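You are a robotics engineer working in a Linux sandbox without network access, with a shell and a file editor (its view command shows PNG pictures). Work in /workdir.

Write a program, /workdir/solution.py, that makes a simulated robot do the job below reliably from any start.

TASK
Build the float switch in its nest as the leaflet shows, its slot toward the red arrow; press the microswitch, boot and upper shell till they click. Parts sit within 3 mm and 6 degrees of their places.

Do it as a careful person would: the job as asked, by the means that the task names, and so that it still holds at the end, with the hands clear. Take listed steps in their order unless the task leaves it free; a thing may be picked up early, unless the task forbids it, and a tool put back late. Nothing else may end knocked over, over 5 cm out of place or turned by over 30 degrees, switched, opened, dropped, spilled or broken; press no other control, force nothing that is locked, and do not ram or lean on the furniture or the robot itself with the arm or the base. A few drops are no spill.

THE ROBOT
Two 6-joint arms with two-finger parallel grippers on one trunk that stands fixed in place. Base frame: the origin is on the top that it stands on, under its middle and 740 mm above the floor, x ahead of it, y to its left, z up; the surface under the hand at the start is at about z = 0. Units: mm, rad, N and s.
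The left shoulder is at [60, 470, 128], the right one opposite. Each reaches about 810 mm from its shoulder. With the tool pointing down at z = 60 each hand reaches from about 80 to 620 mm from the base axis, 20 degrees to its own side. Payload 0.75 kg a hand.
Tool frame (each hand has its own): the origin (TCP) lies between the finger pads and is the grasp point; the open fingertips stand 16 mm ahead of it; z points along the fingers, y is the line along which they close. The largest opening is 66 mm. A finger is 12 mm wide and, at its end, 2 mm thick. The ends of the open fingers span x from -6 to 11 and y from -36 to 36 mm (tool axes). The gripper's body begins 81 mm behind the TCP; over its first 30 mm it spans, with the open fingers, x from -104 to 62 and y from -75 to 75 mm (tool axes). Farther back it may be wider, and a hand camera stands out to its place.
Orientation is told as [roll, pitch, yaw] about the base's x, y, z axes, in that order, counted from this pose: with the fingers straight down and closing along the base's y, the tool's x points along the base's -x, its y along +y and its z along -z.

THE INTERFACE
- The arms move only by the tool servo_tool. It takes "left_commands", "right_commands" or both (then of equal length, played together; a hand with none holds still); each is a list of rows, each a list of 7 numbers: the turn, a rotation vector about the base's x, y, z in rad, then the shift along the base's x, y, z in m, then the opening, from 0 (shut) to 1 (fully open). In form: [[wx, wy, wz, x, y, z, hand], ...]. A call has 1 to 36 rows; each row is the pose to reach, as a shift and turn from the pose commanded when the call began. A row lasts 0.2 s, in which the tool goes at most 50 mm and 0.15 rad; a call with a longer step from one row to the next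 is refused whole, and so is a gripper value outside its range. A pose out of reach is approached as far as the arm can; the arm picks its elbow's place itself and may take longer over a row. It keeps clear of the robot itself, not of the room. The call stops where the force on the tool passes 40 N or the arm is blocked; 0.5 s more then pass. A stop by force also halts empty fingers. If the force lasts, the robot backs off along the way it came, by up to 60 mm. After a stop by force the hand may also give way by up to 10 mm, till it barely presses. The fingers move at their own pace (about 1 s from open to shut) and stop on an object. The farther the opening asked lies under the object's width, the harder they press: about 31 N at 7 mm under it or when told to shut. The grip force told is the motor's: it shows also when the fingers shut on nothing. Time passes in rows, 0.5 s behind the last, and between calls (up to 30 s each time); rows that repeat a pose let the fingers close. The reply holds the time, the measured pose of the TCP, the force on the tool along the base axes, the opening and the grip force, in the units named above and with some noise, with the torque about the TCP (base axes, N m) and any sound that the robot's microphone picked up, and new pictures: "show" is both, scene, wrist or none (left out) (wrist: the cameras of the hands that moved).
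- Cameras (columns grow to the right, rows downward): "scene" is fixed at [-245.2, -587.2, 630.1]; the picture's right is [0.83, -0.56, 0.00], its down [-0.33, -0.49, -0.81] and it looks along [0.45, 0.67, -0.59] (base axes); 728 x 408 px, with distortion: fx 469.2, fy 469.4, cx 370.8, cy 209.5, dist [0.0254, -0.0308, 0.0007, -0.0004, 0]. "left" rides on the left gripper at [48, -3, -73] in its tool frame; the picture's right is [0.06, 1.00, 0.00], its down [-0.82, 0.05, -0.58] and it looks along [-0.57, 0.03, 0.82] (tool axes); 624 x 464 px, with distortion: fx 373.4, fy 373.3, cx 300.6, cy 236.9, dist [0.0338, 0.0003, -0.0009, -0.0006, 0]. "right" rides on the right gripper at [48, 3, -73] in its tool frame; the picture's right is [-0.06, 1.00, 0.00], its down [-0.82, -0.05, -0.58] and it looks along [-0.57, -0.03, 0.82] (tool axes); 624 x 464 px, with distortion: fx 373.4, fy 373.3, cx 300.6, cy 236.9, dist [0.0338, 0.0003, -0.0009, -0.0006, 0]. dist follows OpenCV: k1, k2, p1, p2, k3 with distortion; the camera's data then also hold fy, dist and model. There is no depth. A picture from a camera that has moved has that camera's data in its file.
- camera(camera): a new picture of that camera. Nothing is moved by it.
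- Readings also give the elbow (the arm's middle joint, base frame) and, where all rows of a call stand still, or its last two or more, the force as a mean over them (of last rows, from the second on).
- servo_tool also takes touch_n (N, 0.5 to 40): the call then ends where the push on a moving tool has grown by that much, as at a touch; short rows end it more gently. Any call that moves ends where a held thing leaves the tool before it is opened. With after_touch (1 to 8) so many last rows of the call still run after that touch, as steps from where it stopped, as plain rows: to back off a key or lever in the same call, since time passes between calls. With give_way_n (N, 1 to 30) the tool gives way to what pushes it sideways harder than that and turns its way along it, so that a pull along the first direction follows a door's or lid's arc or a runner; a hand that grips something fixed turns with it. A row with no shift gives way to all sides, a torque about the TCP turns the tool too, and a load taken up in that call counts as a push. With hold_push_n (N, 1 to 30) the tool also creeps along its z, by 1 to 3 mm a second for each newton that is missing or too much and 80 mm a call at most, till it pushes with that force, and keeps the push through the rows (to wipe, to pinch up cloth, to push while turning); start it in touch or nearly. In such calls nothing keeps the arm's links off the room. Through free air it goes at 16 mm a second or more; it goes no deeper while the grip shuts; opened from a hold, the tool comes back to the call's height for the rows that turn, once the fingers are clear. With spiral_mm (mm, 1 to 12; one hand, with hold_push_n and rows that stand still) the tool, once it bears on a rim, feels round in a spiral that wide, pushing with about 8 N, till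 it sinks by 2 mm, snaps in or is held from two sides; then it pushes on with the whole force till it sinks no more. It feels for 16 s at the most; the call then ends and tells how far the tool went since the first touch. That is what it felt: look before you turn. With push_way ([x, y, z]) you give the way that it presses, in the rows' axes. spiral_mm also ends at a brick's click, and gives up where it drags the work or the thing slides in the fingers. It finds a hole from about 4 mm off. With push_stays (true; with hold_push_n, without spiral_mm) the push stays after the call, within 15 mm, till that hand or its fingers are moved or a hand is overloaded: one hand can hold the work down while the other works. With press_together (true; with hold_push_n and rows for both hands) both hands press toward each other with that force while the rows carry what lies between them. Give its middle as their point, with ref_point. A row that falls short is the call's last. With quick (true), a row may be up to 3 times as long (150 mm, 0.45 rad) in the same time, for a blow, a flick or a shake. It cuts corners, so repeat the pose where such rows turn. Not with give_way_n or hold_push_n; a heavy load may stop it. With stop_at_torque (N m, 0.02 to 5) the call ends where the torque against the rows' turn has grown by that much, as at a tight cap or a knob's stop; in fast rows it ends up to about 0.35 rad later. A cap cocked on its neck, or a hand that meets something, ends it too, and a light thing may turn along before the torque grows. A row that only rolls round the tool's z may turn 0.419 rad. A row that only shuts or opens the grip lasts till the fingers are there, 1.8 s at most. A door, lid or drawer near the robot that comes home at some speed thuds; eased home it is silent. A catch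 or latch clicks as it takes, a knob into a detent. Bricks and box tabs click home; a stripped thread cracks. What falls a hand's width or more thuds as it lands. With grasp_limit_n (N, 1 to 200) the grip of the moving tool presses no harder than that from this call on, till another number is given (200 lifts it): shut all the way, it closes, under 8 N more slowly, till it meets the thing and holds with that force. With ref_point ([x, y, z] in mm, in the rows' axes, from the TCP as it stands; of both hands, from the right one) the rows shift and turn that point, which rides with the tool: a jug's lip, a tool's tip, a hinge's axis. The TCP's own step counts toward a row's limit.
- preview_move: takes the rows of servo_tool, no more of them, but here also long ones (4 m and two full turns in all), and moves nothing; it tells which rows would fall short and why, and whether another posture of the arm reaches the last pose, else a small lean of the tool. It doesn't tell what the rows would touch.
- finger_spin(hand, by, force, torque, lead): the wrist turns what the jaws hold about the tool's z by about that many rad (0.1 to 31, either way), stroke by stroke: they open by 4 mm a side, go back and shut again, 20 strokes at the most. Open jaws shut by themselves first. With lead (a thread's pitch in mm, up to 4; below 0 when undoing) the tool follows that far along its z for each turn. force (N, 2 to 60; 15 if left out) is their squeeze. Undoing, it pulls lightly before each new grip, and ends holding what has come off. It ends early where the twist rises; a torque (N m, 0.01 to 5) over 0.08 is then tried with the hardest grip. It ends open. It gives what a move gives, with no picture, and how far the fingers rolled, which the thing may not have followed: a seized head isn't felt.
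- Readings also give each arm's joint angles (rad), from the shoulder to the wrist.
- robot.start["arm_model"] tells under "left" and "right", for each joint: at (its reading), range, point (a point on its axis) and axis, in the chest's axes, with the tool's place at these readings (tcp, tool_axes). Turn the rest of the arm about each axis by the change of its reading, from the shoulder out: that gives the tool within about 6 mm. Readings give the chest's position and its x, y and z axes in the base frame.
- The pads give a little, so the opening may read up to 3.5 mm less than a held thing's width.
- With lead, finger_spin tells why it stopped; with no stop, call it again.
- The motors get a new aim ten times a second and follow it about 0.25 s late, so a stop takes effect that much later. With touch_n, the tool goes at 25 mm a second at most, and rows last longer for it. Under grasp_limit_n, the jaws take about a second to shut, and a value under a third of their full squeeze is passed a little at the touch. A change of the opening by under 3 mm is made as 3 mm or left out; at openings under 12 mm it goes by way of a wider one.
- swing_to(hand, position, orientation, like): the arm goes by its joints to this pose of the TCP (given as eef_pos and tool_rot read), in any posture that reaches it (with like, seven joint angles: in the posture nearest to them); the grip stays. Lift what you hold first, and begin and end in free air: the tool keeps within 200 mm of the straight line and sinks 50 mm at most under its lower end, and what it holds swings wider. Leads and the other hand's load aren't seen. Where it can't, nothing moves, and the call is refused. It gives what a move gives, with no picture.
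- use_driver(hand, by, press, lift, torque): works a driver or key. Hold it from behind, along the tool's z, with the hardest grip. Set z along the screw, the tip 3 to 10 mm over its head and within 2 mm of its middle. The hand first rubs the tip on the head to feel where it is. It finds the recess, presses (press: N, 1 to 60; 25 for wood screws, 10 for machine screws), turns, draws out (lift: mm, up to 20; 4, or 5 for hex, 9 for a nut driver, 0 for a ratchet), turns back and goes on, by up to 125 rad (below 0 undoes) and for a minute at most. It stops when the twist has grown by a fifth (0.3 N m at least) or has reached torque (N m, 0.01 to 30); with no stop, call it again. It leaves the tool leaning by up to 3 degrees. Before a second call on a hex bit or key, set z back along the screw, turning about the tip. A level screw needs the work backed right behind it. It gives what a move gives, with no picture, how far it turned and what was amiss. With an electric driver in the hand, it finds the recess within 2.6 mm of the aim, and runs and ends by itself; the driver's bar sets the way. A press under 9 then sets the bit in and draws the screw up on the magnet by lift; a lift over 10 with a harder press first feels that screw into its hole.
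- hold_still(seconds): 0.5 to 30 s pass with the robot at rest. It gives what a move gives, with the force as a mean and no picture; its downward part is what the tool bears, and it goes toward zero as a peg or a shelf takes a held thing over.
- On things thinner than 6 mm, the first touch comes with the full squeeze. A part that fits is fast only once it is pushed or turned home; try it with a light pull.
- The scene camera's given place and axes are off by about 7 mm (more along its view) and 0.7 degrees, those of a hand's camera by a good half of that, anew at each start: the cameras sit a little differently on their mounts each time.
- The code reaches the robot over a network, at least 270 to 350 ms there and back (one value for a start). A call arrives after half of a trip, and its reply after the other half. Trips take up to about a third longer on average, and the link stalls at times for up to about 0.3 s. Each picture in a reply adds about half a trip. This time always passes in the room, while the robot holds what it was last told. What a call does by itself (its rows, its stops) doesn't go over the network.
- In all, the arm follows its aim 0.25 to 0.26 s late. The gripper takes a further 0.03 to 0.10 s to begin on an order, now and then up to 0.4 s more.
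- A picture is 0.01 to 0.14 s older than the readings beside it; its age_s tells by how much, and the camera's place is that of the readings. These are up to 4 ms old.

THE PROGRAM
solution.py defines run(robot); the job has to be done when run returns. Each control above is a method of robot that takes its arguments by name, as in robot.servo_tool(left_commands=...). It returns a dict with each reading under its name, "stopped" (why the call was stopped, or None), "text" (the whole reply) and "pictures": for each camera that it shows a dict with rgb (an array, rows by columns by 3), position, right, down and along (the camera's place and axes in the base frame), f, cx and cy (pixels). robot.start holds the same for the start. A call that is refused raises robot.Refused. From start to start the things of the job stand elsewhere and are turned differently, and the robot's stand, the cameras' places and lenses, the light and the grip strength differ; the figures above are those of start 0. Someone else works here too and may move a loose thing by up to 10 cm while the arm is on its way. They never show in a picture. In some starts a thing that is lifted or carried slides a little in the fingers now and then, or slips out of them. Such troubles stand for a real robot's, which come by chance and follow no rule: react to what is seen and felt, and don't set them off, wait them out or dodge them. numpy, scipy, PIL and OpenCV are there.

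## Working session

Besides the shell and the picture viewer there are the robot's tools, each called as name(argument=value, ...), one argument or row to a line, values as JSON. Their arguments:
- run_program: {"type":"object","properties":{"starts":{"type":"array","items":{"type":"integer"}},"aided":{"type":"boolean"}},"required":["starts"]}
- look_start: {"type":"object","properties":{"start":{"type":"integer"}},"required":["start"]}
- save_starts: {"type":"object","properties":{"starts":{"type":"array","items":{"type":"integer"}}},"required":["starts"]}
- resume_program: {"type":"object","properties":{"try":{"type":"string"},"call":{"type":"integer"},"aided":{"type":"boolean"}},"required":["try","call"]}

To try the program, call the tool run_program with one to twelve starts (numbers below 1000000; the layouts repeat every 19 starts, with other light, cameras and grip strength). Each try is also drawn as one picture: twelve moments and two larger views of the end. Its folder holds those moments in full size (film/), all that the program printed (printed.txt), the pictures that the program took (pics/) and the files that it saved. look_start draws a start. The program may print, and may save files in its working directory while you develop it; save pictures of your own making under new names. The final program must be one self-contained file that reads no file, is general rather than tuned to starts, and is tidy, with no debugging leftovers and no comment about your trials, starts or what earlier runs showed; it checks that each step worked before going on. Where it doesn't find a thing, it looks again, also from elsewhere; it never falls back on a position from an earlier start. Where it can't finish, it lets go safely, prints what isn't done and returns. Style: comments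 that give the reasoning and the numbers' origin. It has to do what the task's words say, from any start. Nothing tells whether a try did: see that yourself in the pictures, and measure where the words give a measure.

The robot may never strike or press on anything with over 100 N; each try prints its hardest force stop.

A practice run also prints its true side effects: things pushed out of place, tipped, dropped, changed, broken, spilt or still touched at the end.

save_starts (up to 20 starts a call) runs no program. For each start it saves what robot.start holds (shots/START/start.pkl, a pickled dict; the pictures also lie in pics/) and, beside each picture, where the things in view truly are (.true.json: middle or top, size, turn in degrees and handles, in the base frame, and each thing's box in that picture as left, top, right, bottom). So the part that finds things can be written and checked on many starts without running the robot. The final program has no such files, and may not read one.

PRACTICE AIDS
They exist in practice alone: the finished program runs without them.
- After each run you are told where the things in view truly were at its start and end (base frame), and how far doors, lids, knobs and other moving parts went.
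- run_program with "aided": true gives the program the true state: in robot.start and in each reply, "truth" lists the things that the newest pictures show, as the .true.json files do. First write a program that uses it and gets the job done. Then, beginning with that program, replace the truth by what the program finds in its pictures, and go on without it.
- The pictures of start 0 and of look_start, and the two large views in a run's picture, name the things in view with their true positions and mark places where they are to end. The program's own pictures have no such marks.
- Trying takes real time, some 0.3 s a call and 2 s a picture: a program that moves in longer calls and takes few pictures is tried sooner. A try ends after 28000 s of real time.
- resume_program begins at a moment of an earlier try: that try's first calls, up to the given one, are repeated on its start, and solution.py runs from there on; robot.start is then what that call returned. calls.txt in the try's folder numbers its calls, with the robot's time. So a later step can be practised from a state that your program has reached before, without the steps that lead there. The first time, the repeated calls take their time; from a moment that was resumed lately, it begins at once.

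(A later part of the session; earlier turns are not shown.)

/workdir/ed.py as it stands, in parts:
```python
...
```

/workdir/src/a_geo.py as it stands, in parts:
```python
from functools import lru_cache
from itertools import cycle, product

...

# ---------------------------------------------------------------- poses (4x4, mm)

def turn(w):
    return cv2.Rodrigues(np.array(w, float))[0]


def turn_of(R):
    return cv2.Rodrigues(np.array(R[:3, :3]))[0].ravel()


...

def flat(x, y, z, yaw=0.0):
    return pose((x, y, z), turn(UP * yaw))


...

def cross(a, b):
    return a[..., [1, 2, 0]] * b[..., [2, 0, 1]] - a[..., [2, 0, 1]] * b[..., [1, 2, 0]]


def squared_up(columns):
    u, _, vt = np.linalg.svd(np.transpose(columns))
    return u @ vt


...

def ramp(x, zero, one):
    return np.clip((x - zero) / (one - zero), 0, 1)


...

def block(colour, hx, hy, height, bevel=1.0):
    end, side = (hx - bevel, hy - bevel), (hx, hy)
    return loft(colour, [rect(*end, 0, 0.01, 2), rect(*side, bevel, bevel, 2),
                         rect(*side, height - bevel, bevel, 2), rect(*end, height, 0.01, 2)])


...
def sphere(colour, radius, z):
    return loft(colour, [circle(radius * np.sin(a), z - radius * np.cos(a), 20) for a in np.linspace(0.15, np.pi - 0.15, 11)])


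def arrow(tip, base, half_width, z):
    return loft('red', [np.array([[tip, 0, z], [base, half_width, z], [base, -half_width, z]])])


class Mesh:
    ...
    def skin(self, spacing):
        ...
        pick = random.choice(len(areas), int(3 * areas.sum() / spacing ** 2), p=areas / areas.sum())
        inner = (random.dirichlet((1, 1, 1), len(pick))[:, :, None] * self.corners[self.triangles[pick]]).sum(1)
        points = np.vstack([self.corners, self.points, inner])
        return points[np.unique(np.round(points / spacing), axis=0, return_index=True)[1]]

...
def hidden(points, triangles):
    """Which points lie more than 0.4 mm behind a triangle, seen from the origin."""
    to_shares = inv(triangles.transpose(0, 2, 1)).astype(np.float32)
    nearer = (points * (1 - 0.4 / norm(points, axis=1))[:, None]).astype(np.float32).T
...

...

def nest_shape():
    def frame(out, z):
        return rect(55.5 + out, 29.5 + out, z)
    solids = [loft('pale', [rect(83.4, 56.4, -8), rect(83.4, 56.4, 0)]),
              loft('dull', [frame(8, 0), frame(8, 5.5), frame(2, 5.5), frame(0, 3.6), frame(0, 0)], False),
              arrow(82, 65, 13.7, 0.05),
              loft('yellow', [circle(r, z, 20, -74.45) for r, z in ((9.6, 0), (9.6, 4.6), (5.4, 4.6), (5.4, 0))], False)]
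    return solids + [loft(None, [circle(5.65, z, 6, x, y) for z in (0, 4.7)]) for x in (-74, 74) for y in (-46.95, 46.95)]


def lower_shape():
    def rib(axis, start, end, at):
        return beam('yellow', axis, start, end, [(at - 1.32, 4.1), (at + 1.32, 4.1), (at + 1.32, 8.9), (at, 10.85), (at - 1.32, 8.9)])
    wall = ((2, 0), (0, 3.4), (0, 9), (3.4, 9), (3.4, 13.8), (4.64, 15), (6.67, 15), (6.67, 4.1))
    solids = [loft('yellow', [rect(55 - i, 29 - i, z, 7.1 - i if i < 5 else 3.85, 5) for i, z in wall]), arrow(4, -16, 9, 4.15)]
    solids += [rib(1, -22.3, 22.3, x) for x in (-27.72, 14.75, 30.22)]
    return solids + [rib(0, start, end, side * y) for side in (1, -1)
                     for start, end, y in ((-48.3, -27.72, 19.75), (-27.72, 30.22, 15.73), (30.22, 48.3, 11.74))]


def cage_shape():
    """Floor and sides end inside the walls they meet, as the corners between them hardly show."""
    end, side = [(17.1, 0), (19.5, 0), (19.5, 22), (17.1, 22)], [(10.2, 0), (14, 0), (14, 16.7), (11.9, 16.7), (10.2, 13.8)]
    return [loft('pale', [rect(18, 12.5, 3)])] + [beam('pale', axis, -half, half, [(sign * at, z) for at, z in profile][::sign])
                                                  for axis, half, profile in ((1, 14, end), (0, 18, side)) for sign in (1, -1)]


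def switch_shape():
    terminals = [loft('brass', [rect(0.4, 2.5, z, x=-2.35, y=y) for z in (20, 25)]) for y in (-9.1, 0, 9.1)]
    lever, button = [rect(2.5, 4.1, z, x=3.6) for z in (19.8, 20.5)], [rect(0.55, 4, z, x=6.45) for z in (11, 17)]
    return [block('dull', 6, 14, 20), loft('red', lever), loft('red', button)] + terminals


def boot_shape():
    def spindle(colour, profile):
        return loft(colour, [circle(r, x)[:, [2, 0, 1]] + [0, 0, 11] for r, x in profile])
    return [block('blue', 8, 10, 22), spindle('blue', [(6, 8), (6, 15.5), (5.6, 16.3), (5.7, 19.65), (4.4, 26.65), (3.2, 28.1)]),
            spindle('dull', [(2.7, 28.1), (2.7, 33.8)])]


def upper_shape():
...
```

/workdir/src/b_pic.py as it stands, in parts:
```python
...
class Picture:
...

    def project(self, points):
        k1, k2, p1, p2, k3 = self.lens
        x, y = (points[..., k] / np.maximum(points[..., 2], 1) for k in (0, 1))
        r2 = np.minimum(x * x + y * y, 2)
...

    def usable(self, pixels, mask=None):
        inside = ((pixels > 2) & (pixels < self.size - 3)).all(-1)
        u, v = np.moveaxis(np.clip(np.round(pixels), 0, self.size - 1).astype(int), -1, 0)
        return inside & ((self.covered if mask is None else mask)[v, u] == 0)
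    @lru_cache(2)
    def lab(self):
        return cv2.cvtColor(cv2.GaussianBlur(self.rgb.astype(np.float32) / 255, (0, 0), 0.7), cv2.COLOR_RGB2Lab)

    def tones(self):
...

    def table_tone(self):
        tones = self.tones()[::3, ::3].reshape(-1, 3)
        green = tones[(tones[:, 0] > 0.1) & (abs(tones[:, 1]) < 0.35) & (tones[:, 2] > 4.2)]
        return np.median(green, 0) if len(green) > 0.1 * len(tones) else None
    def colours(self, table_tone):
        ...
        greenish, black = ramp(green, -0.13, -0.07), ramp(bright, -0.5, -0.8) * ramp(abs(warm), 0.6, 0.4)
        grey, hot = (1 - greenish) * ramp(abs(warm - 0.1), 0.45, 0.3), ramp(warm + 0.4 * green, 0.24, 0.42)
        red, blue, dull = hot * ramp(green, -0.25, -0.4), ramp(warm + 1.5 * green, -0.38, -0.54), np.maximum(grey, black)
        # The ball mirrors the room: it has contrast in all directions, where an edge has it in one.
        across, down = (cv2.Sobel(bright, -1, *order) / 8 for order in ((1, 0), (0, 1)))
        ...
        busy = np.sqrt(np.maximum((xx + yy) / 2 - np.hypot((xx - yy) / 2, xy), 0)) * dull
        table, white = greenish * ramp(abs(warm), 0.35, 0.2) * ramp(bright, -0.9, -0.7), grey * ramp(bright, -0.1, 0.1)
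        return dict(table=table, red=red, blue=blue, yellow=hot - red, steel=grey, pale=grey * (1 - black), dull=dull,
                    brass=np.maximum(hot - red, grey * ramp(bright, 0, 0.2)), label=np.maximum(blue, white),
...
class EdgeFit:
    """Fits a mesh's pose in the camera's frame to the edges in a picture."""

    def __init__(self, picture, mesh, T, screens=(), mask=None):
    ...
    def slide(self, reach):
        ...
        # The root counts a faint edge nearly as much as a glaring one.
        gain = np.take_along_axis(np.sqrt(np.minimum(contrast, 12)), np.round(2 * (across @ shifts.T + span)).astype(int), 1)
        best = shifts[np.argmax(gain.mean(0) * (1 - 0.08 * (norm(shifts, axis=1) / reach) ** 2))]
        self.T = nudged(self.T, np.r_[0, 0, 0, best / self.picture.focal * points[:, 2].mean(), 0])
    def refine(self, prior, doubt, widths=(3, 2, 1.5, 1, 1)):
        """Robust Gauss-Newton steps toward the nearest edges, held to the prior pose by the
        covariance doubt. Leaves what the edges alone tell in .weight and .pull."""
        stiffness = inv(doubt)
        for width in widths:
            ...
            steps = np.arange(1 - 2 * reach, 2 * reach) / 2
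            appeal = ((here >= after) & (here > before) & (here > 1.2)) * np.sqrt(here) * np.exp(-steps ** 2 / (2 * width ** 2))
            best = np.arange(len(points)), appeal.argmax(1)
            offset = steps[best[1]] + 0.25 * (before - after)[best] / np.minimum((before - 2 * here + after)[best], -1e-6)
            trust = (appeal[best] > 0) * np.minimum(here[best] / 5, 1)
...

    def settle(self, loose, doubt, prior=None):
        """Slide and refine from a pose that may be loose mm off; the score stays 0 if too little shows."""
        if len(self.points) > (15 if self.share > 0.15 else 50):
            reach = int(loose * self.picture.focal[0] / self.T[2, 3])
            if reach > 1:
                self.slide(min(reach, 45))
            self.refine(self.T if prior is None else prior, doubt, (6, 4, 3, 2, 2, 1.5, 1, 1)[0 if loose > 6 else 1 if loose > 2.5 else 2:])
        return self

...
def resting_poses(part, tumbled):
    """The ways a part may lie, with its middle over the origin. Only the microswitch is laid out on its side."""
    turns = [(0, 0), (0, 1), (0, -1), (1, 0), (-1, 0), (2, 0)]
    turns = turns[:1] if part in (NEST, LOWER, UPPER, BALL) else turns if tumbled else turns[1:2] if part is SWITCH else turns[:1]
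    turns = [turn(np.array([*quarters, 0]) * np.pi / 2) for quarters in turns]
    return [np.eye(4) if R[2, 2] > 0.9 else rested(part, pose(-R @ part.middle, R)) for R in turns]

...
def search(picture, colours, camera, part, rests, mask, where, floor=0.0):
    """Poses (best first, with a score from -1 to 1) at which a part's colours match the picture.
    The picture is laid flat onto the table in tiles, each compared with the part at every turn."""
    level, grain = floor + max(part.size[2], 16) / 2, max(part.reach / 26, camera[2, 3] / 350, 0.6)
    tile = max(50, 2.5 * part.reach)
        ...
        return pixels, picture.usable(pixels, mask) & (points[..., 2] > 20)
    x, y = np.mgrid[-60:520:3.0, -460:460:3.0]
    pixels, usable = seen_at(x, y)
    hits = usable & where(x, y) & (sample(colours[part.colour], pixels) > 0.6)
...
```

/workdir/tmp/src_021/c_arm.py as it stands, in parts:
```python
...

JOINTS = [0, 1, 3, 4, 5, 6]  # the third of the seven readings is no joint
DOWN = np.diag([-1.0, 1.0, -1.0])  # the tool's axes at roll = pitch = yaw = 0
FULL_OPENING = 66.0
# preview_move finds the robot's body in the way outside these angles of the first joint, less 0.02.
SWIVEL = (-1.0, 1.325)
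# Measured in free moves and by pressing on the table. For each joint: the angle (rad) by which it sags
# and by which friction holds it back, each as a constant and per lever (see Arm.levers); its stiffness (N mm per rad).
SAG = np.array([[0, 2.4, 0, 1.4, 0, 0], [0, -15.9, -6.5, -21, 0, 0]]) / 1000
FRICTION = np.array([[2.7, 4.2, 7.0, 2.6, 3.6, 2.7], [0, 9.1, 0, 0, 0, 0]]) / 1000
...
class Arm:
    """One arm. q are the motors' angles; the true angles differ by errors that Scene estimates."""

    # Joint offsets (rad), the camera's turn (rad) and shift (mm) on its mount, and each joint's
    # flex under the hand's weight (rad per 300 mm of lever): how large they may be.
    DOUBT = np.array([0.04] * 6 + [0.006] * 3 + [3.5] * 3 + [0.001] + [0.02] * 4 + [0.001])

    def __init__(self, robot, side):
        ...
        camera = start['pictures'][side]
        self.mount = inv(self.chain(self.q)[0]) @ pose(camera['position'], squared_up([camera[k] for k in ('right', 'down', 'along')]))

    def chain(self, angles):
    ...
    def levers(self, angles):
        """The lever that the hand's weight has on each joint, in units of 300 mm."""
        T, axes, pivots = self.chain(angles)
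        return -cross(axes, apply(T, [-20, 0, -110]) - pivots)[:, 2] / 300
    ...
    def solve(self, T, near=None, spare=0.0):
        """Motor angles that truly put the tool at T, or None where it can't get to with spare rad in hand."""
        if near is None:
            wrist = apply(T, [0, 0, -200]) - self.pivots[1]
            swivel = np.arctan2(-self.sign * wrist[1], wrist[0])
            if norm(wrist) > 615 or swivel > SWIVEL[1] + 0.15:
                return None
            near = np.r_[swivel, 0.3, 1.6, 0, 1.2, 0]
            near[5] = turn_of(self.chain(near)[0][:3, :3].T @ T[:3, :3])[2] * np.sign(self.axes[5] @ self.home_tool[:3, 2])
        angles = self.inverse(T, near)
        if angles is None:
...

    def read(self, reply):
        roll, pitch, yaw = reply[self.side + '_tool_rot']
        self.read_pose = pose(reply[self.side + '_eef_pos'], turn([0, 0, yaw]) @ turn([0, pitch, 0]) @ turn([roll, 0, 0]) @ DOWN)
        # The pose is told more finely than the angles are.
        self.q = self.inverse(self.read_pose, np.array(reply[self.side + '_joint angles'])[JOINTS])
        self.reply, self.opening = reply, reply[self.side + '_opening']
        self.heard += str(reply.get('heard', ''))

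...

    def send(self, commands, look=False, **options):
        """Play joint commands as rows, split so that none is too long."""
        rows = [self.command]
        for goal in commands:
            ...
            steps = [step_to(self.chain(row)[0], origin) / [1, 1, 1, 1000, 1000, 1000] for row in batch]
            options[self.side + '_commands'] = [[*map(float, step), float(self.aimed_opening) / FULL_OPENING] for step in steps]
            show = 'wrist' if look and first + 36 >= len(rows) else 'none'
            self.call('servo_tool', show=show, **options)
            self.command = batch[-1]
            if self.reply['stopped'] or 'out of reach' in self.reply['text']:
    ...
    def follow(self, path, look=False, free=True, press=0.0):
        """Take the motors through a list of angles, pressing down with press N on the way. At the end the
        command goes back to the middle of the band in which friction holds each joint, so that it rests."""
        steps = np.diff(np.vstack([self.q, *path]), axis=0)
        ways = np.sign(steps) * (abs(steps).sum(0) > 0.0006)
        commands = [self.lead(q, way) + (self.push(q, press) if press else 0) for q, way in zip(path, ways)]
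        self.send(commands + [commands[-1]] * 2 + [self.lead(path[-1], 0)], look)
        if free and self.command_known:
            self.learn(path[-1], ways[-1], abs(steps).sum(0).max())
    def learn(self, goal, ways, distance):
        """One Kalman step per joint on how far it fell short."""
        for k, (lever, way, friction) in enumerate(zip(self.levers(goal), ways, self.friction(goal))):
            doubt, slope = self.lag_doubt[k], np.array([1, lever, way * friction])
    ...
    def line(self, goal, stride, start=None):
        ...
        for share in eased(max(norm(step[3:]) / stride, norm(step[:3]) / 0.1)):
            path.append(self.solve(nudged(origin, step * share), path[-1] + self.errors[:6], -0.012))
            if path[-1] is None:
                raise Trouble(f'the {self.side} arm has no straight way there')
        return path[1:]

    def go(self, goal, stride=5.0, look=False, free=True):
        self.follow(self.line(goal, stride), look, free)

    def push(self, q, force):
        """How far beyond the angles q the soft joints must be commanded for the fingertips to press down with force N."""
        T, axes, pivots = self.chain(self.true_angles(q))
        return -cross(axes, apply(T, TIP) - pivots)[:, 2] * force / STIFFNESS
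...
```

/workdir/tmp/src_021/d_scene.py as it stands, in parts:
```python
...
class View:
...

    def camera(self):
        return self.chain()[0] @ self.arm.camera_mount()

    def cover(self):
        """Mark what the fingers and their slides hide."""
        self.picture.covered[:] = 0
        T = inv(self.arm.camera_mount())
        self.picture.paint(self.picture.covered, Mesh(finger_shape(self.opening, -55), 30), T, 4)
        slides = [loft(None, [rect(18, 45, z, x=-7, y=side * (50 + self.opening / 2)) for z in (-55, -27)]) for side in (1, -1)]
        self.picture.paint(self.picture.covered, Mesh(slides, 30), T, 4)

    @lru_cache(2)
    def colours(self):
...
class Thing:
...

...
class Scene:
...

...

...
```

```bash
cd /workdir && cp -r src tmp/src_022pre && python - <<'E'
from ed import *
sub('a_geo','''from functools import lru_cache
''','''"""Builds the float switch in its nest, in the leaflet's order: lower shell, weight, cage, ball,
microswitch, boot, upper shell.

The arms' readings are some millimetres and degrees off, while the parts have half a millimetre of
play in their pockets. So all is done by the hand cameras:

1. Both hands survey the table. Things are found by their colours and placed exactly by their edges.
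2. All sightings go into one estimate of where the things are and how each arm's readings are off.
3. Each part is taken, put down on the way if it must be stood up or brought within better reach,
   lined up while the camera sees both it and its pocket, and pressed home.
4. Each step is checked by sight, by the jaws or by the click. After trouble the hand gets clear,
   the part is looked for anew, and the step is tried again.

Units are mm, rad and N. Poses are 4x4 matrices; a step is a rotation vector followed by a shift;
a doubt is a standard deviation or a covariance.
"""
from functools import lru_cache
''',
'''# ---------------------------------------------------------------- poses (4x4, mm)

def turn(w):
''','''# ---------------------------------------------------------------- poses

def turn(w):
    """The rotation matrix of a rotation vector."""
''',
'''def turn_of(R):
''','''def turn_of(R):
    """The rotation vector of a rotation matrix or pose."""
''',
'''def flat(x, y, z, yaw=0.0):
''','''def flat(x, y, z, yaw=0.0):
    """A level pose."""
''',
'''def cross(a, b):
''','''def cross(a, b):
    """Like np.cross, which is slow on small arrays."""
''',
'''def squared_up(columns):
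''','''def squared_up(columns):
    """The rotation nearest to three axes that are given in rounded figures."""
''',
'''def ramp(x, zero, one):
''','''def ramp(x, zero, one):
    """A soft threshold: 0 at zero, 1 at one, and level beyond them."""
''',
'''def block(colour, hx, hy, height, bevel=1.0):
''','''def block(colour, hx, hy, height, bevel=1.0):
    """A box by its half sizes, with all edges bevelled."""
''',
'''    return loft(colour, [circle(radius * np.sin(a), z - radius * np.cos(a), 20) for a in np.linspace(0.15, np.pi - 0.15, 11)])
''','''    latitudes = np.linspace(0.15, np.pi - 0.15, 11)
    return loft(colour, [circle(radius * np.sin(a), z - radius * np.cos(a), 20) for a in latitudes])
''',
'''def arrow(tip, base, half_width, z):
''','''def arrow(tip, base, half_width, z):
    """A printed red triangle that points along x."""
''',
'''        inner = (random.dirichlet((1, 1, 1), len(pick))[:, :, None] * self.corners[self.triangles[pick]]).sum(1)
''','''        shares = random.dirichlet((1, 1, 1), len(pick))
        inner = (shares[:, :, None] * self.corners[self.triangles[pick]]).sum(1)
''',
'''    """Which points lie more than 0.4 mm behind a triangle, seen from the origin."""
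''','''    """Which points lie behind a triangle, seen from the origin; by 0.4 mm, so that no face hides its own edge."""
''')
between('a_geo','def nest_shape():',None,'''def nest_shape():
    """Plate, frame, arrow, brass ring and four bolts."""
    def frame(out, z):
        return rect(55.5 + out, 29.5 + out, z)
    ring = [circle(r, z, 20, -74.45) for r, z in ((9.6, 0), (9.6, 4.6), (5.4, 4.6), (5.4, 0))]
    bolts = [loft(None, [circle(5.65, z, 6, x, y) for z in (0, 4.7)]) for x in (-74, 74) for y in (-46.95, 46.95)]
    return [loft('pale', [rect(83.4, 56.4, -8), rect(83.4, 56.4, 0)]),
            loft('dull', [frame(8, 0), frame(8, 5.5), frame(2, 5.5), frame(0, 3.6), frame(0, 0)], False),
            arrow(82, 65, 13.7, 0.05), loft('yellow', ring, False)] + bolts


def lower_shape():
    """A tray (its wall as inset and height) with an arrow on the floor, and gabled ribs that form the pockets."""
    def rib(axis, start, end, at):
        gable = (-1.32, 4.1), (1.32, 4.1), (1.32, 8.9), (0, 10.85), (-1.32, 8.9)
        return beam('yellow', axis, start, end, [(at + aside, z) for aside, z in gable])
    wall = (2, 0), (0, 3.4), (0, 9), (3.4, 9), (3.4, 13.8), (4.64, 15), (6.67, 15), (6.67, 4.1)
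    tray = loft('yellow', [rect(55 - i, 29 - i, z, 7.1 - i if i < 5 else 3.85, 5) for i, z in wall])
    across = [rib(1, -22.3, 22.3, x) for x in (-27.72, 14.75, 30.22)]
    along = [rib(0, start, end, side * y) for side in (1, -1)
             for start, end, y in ((-48.3, -27.72, 19.75), (-27.72, 30.22, 15.73), (30.22, 48.3, 11.74))]
    return [tray, arrow(4, -16, 9, 4.15)] + across + along


def cage_shape():
    """Floor and sides end inside the walls they meet, as the corners between them hardly show."""
    end = [(17.1, 0), (19.5, 0), (19.5, 22), (17.1, 22)]
    side = [(10.2, 0), (14, 0), (14, CAGE_SIDE), (11.9, CAGE_SIDE), (10.2, 13.8)]
    walls = [beam('pale', axis, -half, half, [(sign * at, z) for at, z in profile][::sign])
             for axis, half, profile in ((1, 14, end), (0, 18, side)) for sign in (1, -1)]
    return [loft('pale', [rect(18, 12.5, CAGE_FLOOR)])] + walls


def switch_shape():
    """Upright, with the terminals on top and the red button on its +x side."""
    terminals = [loft('brass', [rect(0.4, 2.5, z, x=-2.35, y=y) for z in (20, 25)]) for y in (-9.1, 0, 9.1)]
    lever, button = [rect(2.5, 4.1, z, x=3.6) for z in (19.8, 20.5)], [rect(0.55, 4, z, x=6.45) for z in (11, 17)]
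    return [block('dull', 6, 14, 20), loft('red', lever), loft('red', button)] + terminals


def boot_shape():
    """A block with a tapering sleeve and a stub of cable along x."""
    def spindle(colour, profile):
        return loft(colour, [circle(r, x)[:, [2, 0, 1]] + [0, 0, 11] for r, x in profile])
    sleeve = (6, 8), (6, 15.5), (5.6, 16.3), (5.7, 19.65), (4.4, 26.65), (3.2, 28.1)
    return [block('blue', 8, 10, 22), spindle('blue', sleeve), spindle('dull', [(2.7, 28.1), (2.7, 33.8)])]


def upper_shape():
    """A rounded lid with a blue label and an arrow."""
    fillet = [(6.9 - 6.9 * np.cos(a), 24.1 + 6.9 * np.sin(a)) for a in np.linspace(0, np.pi / 2, 5)]
    return [loft('yellow', [rect(55 - i, 29 - i, z, max(7.3 - i, 1), 5) for i, z in [(0, 0)] + fillet]),
            loft('label', [rect(31, 15, 31.05, 6, 5, x=-6)]), arrow(44, 31, 9, 31.05)]


def finger_shape(opening, back=-23.0):
    """Both fingers in the tool's frame: wedges that widen evenly from the tip to z = back."""
    tip, widening = np.array([-1.6, 8.4, -0.1, 1.45]), np.array([-14.6, 7.5, 4.1, 19.25]) / 39.8

    def section(z, side):
        x0, x1, y0, y1 = tip + widening * (TIP[2] - z)
        return np.array([[x, side * (y + opening / 2), z] for x, y in ((x1, y1), (x0, y1), (x0, y0), (x1, y0))])[::side]
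    return [loft(None, [section(back, side), section(TIP[2], side)]) for side in (1, -1)]


class Part:
    def __init__(self, name, solids, size, colour, grip=0.0, place=np.eye(4), alike=False, clicks=False):
        self.name, self.mesh = name, Mesh(solids, 1.0 if size[0] < 50 else 2.0)
        self.size = np.array(size, float)  # of the body, without cable or terminals
        self.colour = colour               # the one that says where a search for it is worth while
        self.grip = grip                   # height of the fingertips on it: just clear of what it is set into
        self.place = place                 # in the lower shell's frame, and that one's in the nest's
        self.alike = alike                 # the same after half a turn
        self.clicks = clicks               # when it is pressed home
        self.look = self.mesh              # what its colours are matched with
        self.feet = self.mesh.corners      # what it may rest on
        self.tones = {'dull' if name in ('steel', 'pale', 'glint') else name for name in self.mesh.colours if name}
        self.middle = UP * size[2] / 2
        self.reach = norm(self.mesh.corners[:, :2], axis=1).max()
        self.skin, self.hull = self.mesh.skin(max(2.5, self.reach / 25)), hull(self.mesh.corners)


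TIP = np.array([3.4, 0.0, 16.8])   # the middle of the fingertips in the tool's frame
HALF_TURN = pose(R=turn(UP * np.pi))
NEST_TOP = 8.0                     # the nest's plate, over the table
FLOOR = 4.1                        # the lower shell's, over its underside
CAGE_FLOOR, CAGE_SIDE = 3.0, 16.7  # over the cage's underside

# The places are the middles of the lower shell's pockets. As in the leaflet, both shells' arrows point to the
# nest's, the weight lies at the far end, the microswitch's button faces the ball and the cable leaves by the slot.
NEST = Part('nest', nest_shape(), (167, 113, 0), 'red')
LOWER = Part('lower shell', lower_shape(), (110, 58, 15), 'yellow', 5.8)
WEIGHT = Part('weight', [block('steel', 9, 18, 24)], (18, 36, 24), 'steel', 13.5, flat(-38.5, 0, FLOOR), alike=True)
CAGE = Part('cage', cage_shape(), (39, 28, 22), 'pale', 9.5, flat(-6.5, 0, FLOOR), alike=True)
BALL = Part('ball', [sphere('glint', 9.55, 9.5)], (19, 19, 19), 'glint', 6.5, flat(-6.5, 0, FLOOR + CAGE_FLOOR), alike=True)
SWITCH = Part('microswitch', switch_shape(), (12, 28, 20), 'dull', 9.5, flat(22.5, 0, FLOOR, np.pi), clicks=True)
BOOT = Part('boot', boot_shape(), (16, 20, 22), 'blue', 10.5, flat(40, 0, FLOOR), clicks=True)
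UPPER = Part('upper shell', upper_shape(), (110, 58, 31), 'yellow', 11.0, flat(0, 0, 9), clicks=True)
ORDER = [LOWER, WEIGHT, CAGE, BALL, SWITCH, BOOT, UPPER]

SWITCH.feet = SWITCH.feet[SWITCH.feet[:, 0] < 6.5]  # the button gives way under it
# The ball's rim mirrors what it lies on and so hardly shows; the half of its picture that mirrors the room does.
BALL.look = Mesh([loft(None, [circle(10, 8)]), sphere('glint', 6.6, 13)])
# The leaflet's origin is the middle of its front foot; it leans away along x. Its place is found only
# to about 15 mm, so the hand keeps clear of a larger one.
LEAFLET = Part('leaflet', [beam('pale', 1, -210, 210, [(0, 0), (193, 0), (193, 265)])], (193, 420, 265), 'pale')
LEAFLET.skin = LEAFLET.skin * [1, 1.1, 1] - ramp(LEAFLET.skin[:, 2:], 0, 50) * [20, 0, 0]
''')

# ---- pictures
sub('b_pic','''    def project(self, points):
''','''    def project(self, points):
        """The pixels of points in the camera's frame, by OpenCV's lens model."""
''',
'''    def usable(self, pixels, mask=None):
''','''    def usable(self, pixels, mask=None):
        """Which pixels lie in the picture and outside the mask (if none is given: the fingers)."""
''',
'''    def lab(self):
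''','''    def lab(self):
        """The picture in Lab colours, blurred just enough to take out the grain."""
''',
'''    def table_tone(self):
''','''    def table_tone(self):
        """The tones of the green table top, which serve as white balance; None if under a tenth shows it."""
''',
'''        grey, hot = (1 - greenish) * ramp(abs(warm - 0.1), 0.45, 0.3), ramp(warm + 0.4 * green, 0.24, 0.42)
        red, blue, dull = hot * ramp(green, -0.25, -0.4), ramp(warm + 1.5 * green, -0.38, -0.54), np.maximum(grey, black)
''','''        table = greenish * ramp(abs(warm), 0.35, 0.2) * ramp(bright, -0.9, -0.7)
        grey, hot = (1 - greenish) * ramp(abs(warm - 0.1), 0.45, 0.3), ramp(warm + 0.4 * green, 0.24, 0.42)
        red, blue = hot * ramp(green, -0.25, -0.4), ramp(warm + 1.5 * green, -0.38, -0.54)
        dull, white = np.maximum(grey, black), grey * ramp(bright, -0.1, 0.1)
''',
'''        table, white = greenish * ramp(abs(warm), 0.35, 0.2) * ramp(bright, -0.9, -0.7), grey * ramp(bright, -0.1, 0.1)
''','',
'''    """Fits a mesh's pose in the camera's frame to the edges in a picture."""
''','''    """Fits a mesh's pose T in the camera's frame to the edges in a picture. share tells how much of the mesh
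    is neither hidden by the screens (triangles) nor masked, score how much of that lies on contrast."""
''',
'''        gain = np.take_along_axis(np.sqrt(np.minimum(contrast, 12)), np.round(2 * (across @ shifts.T + span)).astype(int), 1)
''','''        columns = np.round(2 * (across @ shifts.T + span)).astype(int)
        gain = np.take_along_axis(np.sqrt(np.minimum(contrast, 12)), columns, 1)
''',
'''        """Robust Gauss-Newton steps toward the nearest edges, held to the prior pose by the
        covariance doubt. Leaves what the edges alone tell in .weight and .pull."""
''','''        """Robust Gauss-Newton steps toward the edges within so many pixels, held to the prior pose by
        the covariance doubt. Leaves what the edges alone tell in .weight and .pull."""
''',
'''            appeal = ((here >= after) & (here > before) & (here > 1.2)) * np.sqrt(here) * np.exp(-steps ** 2 / (2 * width ** 2))
            best = np.arange(len(points)), appeal.argmax(1)
''','''            # Grain makes contrasts of about 1; from 5 on it is surely an edge. A parabola gives the peak's exact place.
            peaks = (here >= after) & (here > before) & (here > 1.2)
            appeal = peaks * np.sqrt(here) * np.exp(-steps ** 2 / (2 * width ** 2))
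            best = np.arange(len(points)), appeal.argmax(1)
''',
'''            self.refine(self.T if prior is None else prior, doubt, (6, 4, 3, 2, 2, 1.5, 1, 1)[0 if loose > 6 else 1 if loose > 2.5 else 2:])
''','''            widths = (6, 4, 3, 2, 2, 1.5, 1, 1)[0 if loose > 6 else 1 if loose > 2.5 else 2:]
            self.refine(self.T, doubt, widths)
''',
'''    def settle(self, loose, doubt, prior=None):
        """Slide and refine from a pose that may be loose mm off; the score stays 0 if too little shows."""
        if len(self.points) > (15 if self.share > 0.15 else 50):
            reach = int(loose * self.picture.focal[0] / self.T[2, 3])
''','''    def settle(self, loose, doubt, prior=None):
        """Slide and refine from a pose that may be loose mm off; the score stays 0 if too little shows."""
        if len(self.points) > (15 if self.share > 0.15 else 50):
            reach = int(loose * self.picture.focal[0] / self.T[2, 3])
''',
'''            self.refine(self.T, doubt, widths)
''','''            self.refine(self.T if prior is None else prior, doubt, widths)
''',
'''    """The ways a part may lie, with its middle over the origin. Only the microswitch is laid out on its side."""
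    turns = [(0, 0), (0, 1), (0, -1), (1, 0), (-1, 0), (2, 0)]
    turns = turns[:1] if part in (NEST, LOWER, UPPER, BALL) else turns if tumbled else turns[1:2] if part is SWITCH else turns[:1]
    turns = [turn(np.array([*quarters, 0]) * np.pi / 2) for quarters in turns]
''','''    """The ways a part may lie, with its middle over the origin. Only the microswitch is laid out on its side,
    and only the small blocks tumble when they fall."""
    quarters = [(0, 0), (0, 1), (0, -1), (1, 0), (-1, 0), (2, 0)]
    if not tumbled or part in (NEST, LOWER, UPPER, BALL):
        quarters = [(0, 1) if part is SWITCH else (0, 0)]
    turns = [turn(np.array([x, y, 0]) * np.pi / 2) for x, y in quarters]
''',
'''    """Poses (best first, with a score from -1 to 1) at which a part's colours match the picture.
    The picture is laid flat onto the table in tiles, each compared with the part at every turn."""
    level, grain''','''    """Poses (best first, with a score from -1 to 1) at which a part's colours match the picture, among the
    places that where(x, y) allows. The picture is laid flat onto the table in tiles, and each that has the
    part's colour is compared with the part in each resting pose, at every 10 degrees."""
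    # Cells are about a pixel wide, but larger for large parts, to save time.
    level, grain''',
'''    x, y = np.mgrid[-60:520:3.0, -460:460:3.0]
''','''    x, y = np.mgrid[-60:520:3.0, -460:460:3.0]  # the table between the arms' feet, up to the leaflet
''')

# ---- arms
sub('c_arm','''JOINTS = [0, 1, 3, 4, 5, 6]  # the third of the seven readings is no joint
DOWN = np.diag([-1.0, 1.0, -1.0])  # the tool's axes at roll = pitch = yaw = 0
''','''JOINTS = [0, 1, 3, 4, 5, 6]        # the third of the seven readings is no joint
DOWN = np.diag([-1.0, 1.0, -1.0])  # the tool's axes at roll = pitch = yaw = 0
''',
'''# Measured in free moves and by pressing on the table. For each joint: the angle (rad) by which it sags
# and by which friction holds it back, each as a constant and per lever (see Arm.levers); its stiffness (N mm per rad).
''','''# For each joint, measured in free moves and by pressing on the table: the angle by which it sags and that by which
# friction holds it back, each as a constant and per lever (see Arm.levers), and its stiffness in N mm per rad.
''',
'''    """One arm. q are the motors' angles; the true angles differ by errors that Scene estimates."""
''','''    """One arm. q are the motors' angles; the true angles differ by errors that Scene estimates.
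    Moves are worked out joint by joint, since each joint sags and sticks in its own way."""
''',
'''    # Joint offsets (rad), the camera's turn (rad) and shift (mm) on its mount, and each joint's
    # flex under the hand's weight (rad per 300 mm of lever): how large they may be.
''','''    # How large the errors may be: the joints' offsets (which put the hand 2 to 6 degrees off), the camera's
    # turn and shift on its mount (0.35 degrees, 3.5 mm), and each joint's flex per lever of the hand's weight.
''',
'''        self.mount = inv(self.chain(self.q)[0]) @ pose(camera['position'], squared_up([camera[k] for k in ('right', 'down', 'along')]))
''','''        axes = squared_up([camera[key] for key in ('right', 'down', 'along')])
        self.mount = inv(self.chain(self.q)[0]) @ pose(camera['position'], axes)
''',
'''        """The lever that the hand's weight has on each joint, in units of 300 mm."""
''','''        """The lever that the hand's weight, taken to lie in the gripper's body, has on each joint, in units of 300 mm."""
''',
'''        """Motor angles that truly put the tool at T, or None where it can't get to with spare rad in hand."""
        if near is None:
            wrist = apply(T, [0, 0, -200]) - self.pivots[1]
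''','''        """Motor angles that truly put the tool at T, or None where it can't get to with spare rad in hand."""
        if near is None:
            # Start elbow up and swivelled toward the wrist, which lies 200 mm behind the tool and reaches 615 mm.
            wrist = apply(T, [0, 0, -200]) - self.pivots[1]
''',
'''            near[5] = turn_of(self.chain(near)[0][:3, :3].T @ T[:3, :3])[2] * np.sign(self.axes[5] @ self.home_tool[:3, 2])
''','''            near[5] = turn_of(inv(self.chain(near)[0]) @ T)[2] * np.sign(self.axes[5] @ self.home_tool[:3, 2])
''',
'''    def read(self, reply):
        roll, pitch, yaw = reply[self.side + '_tool_rot']
        self.read_pose = pose(reply[self.side + '_eef_pos'], turn([0, 0, yaw]) @ turn([0, pitch, 0]) @ turn([roll, 0, 0]) @ DOWN)
        # The pose is told more finely than the angles are.
        self.q = self.inverse(self.read_pose, np.array(reply[self.side + '_joint angles'])[JOINTS])
        self.reply, self.opening = reply, reply[self.side + '_opening']
''','''    def solve_near(self, T, q, beyond):
        """Like solve, for a small move from q that may pass the limits by beyond rad, as they have some in hand."""
        q = self.solve(T, q + self.errors[:6], -beyond)
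        if q is None:
            raise Trouble(f'the {self.side} arm has no straight way there')
        return q

    def read(self, reply):
        roll, pitch, yaw = reply[self.side + '_tool_rot']
        T = pose(reply[self.side + '_eef_pos'], turn([0, 0, yaw]) @ turn([0, pitch, 0]) @ turn([roll, 0, 0]) @ DOWN)
        # The pose is told more finely than the angles are.
        self.q = self.inverse(T, np.array(reply[self.side + '_joint angles'])[JOINTS])
        self.reply, self.opening = reply, reply[self.side + '_opening']
''',
'''    def send(self, commands, look=False, **options):
        """Play joint commands as rows, split so that none is too long."""
''','''    def send(self, commands, look=False):
        """Play joint commands as rows, within servo_tool's 0.15 rad and 50 mm a row and 36 rows a call."""
''',
'''            options[self.side + '_commands'] = [[*map(float, step), float(self.aimed_opening) / FULL_OPENING] for step in steps]
            show = 'wrist' if look and first + 36 >= len(rows) else 'none'
            self.call('servo_tool', show=show, **options)
''','''            played = [[*map(float, step), float(self.aimed_opening) / FULL_OPENING] for step in steps]
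            show = 'wrist' if look and first + 36 >= len(rows) else 'none'
            self.call('servo_tool', show=show, **{self.side + '_commands': played})
''',
'''        command goes back to the middle of the band in which friction holds each joint, so that it rests."""
        steps = np.diff(np.vstack([self.q, *path]), axis=0)
        ways = np.sign(steps) * (abs(steps).sum(0) > 0.0006)
''','''        command goes back to the middle of the band in which friction holds each joint, so that it rests.
        Only a move through free air tells how the joints lag."""
        steps = np.diff(np.vstack([self.q, *path]), axis=0)
        ways = np.sign(steps) * (abs(steps).sum(0) > 0.0006)  # under half an encoder step, a joint is left alone
''',
'''        self.send(commands + [commands[-1]] * 2 + [self.lead(path[-1], 0)], look)
''','''        self.send(commands + [commands[-1]] * 2 + [self.lead(path[-1], 0)], look)  # two rows let the arm catch up
''',
'''        """One Kalman step per joint on how far it fell short."""
''','''        """One Kalman step per joint on how far it fell short. Joints stop with a scatter of 0.002 rad,
        and the farther the arm has gone, the less holds of what was learnt before."""
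''',
'''            path.append(self.solve(nudged(origin, step * share), path[-1] + self.errors[:6], -0.012))
            if path[-1] is None:
                raise Trouble(f'the {self.side} arm has no straight way there')
''','''            path.append(self.solve_near(nudged(origin, step * share), path[-1], 0.012))
''',
'''    def go(self, goal, stride=5.0, look=False, free=True):
''','''    def go(self, goal, stride=5.0, look=False, free=True):
        """Go straight to a pose, at stride mm a row."""
''',
'''        """How far beyond the angles q the soft joints must be commanded for the fingertips to press down with force N."""
''','''        """How far beyond the angles q the soft joints must be aimed for the fingertips to press down with force N."""
''')
sub('dev_run',"norm(h.read_pose[:3, 3] - start","norm(h.chain(h.q)[0][:3, 3] - start")

# ---- scene
sub('d_scene','''    def camera(self):
''','''    def camera(self):
        """Where the camera truly was, by the latest estimate."""
''',
'''        self.picture.covered[:] = 0
        T = inv(self.arm.camera_mount())
        self.picture.paint(self.picture.covered, Mesh(finger_shape(self.opening, -55), 30), T, 4)
        slides = [loft(None, [rect(18, 45, z, x=-7, y=side * (50 + self.opening / 2)) for z in (-55, -27)]) for side in (1, -1)]
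        self.picture.paint(self.picture.covered, Mesh(slides, 30), T, 4)
''','''        slides = [loft(None, [rect(18, 45, z, x=-7, y=side * (50 + self.opening / 2)) for z in (-55, -27)])
                  for side in (1, -1)]
        for solids in (finger_shape(self.opening, -55), slides):
            self.picture.paint(self.picture.covered, Mesh(solids, 30), inv(self.arm.camera_mount()), 4)
''',
'''    """A part for as long as it stays in one place."""
''','''    """A part for as long as it stays in one place: its pose, and a first guess at that with its doubt.
    Unless told otherwise, it lies flat on the table, at any place and turn."""
''',
'''        self.lasting = None  # so many first sightings stay; of the others, the latest 50
''','''        self.lasting = None  # so many first sightings stay; of the others the latest 50, to keep solving quick
''',
'''    def solve(self, rounds=2):
''','''    def solve(self, rounds=2):
        """Gauss-Newton rounds over the arms' errors, the things' poses and the views' slop."""
''',
'''            pull = -stiffness * np.concatenate([a.errors for a in self.arms] + [step_to(t.pose, t.guess) for t in things]
                                               + [v.slop for v in views])
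''','''            pull = -stiffness * np.concatenate([arm.errors for arm in self.arms]
                                               + [step_to(thing.pose, thing.guess) for thing in things]
                                               + [view.slop for view in views])
''',
'''                own, origin = tool[:3, :3].T, target[:3, 3]
''','''                # How the pose that is seen changes with each joint's angle and with the camera's mount.
                own, origin = tool[:3, :3].T, target[:3, 3]
''',
'''                # A sighting that disagrees with the others by far loses its say, but not before the first rounds are over.
''','''                # A sighting that is some 7 doubts off the others loses its say, once its view has had one round.
''',
'''        fit.slide(45)
        fit.refine(fit.T, np.diag([0.01] * 3 + [3, 3, 5]) ** 2, (8, 6, 4, 3, 2, 1.5, 1, 1))
        if fit.score > 0.6:
            self.add(view, None, fit)
        return fit
''','''        fit.slide(45)
        fit.refine(fit.T, np.diag([0.01] * 3 + [3, 3, 5]) ** 2, (8, 6, 4, 3, 2, 1.5, 1, 1))
        if fit.score > 0.6:
            self.add(view, None, fit)
''')
E
grep -n "cover()\|read_pose" src/*.py
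```

```text
src/d_scene.py:15:        self.cover()
src/h_job.py:164:                        hand.recover()
src/h_job.py:179:                hand.recover()
src/x_data.py:7:    v = View(arm); v.cover(); return v
```

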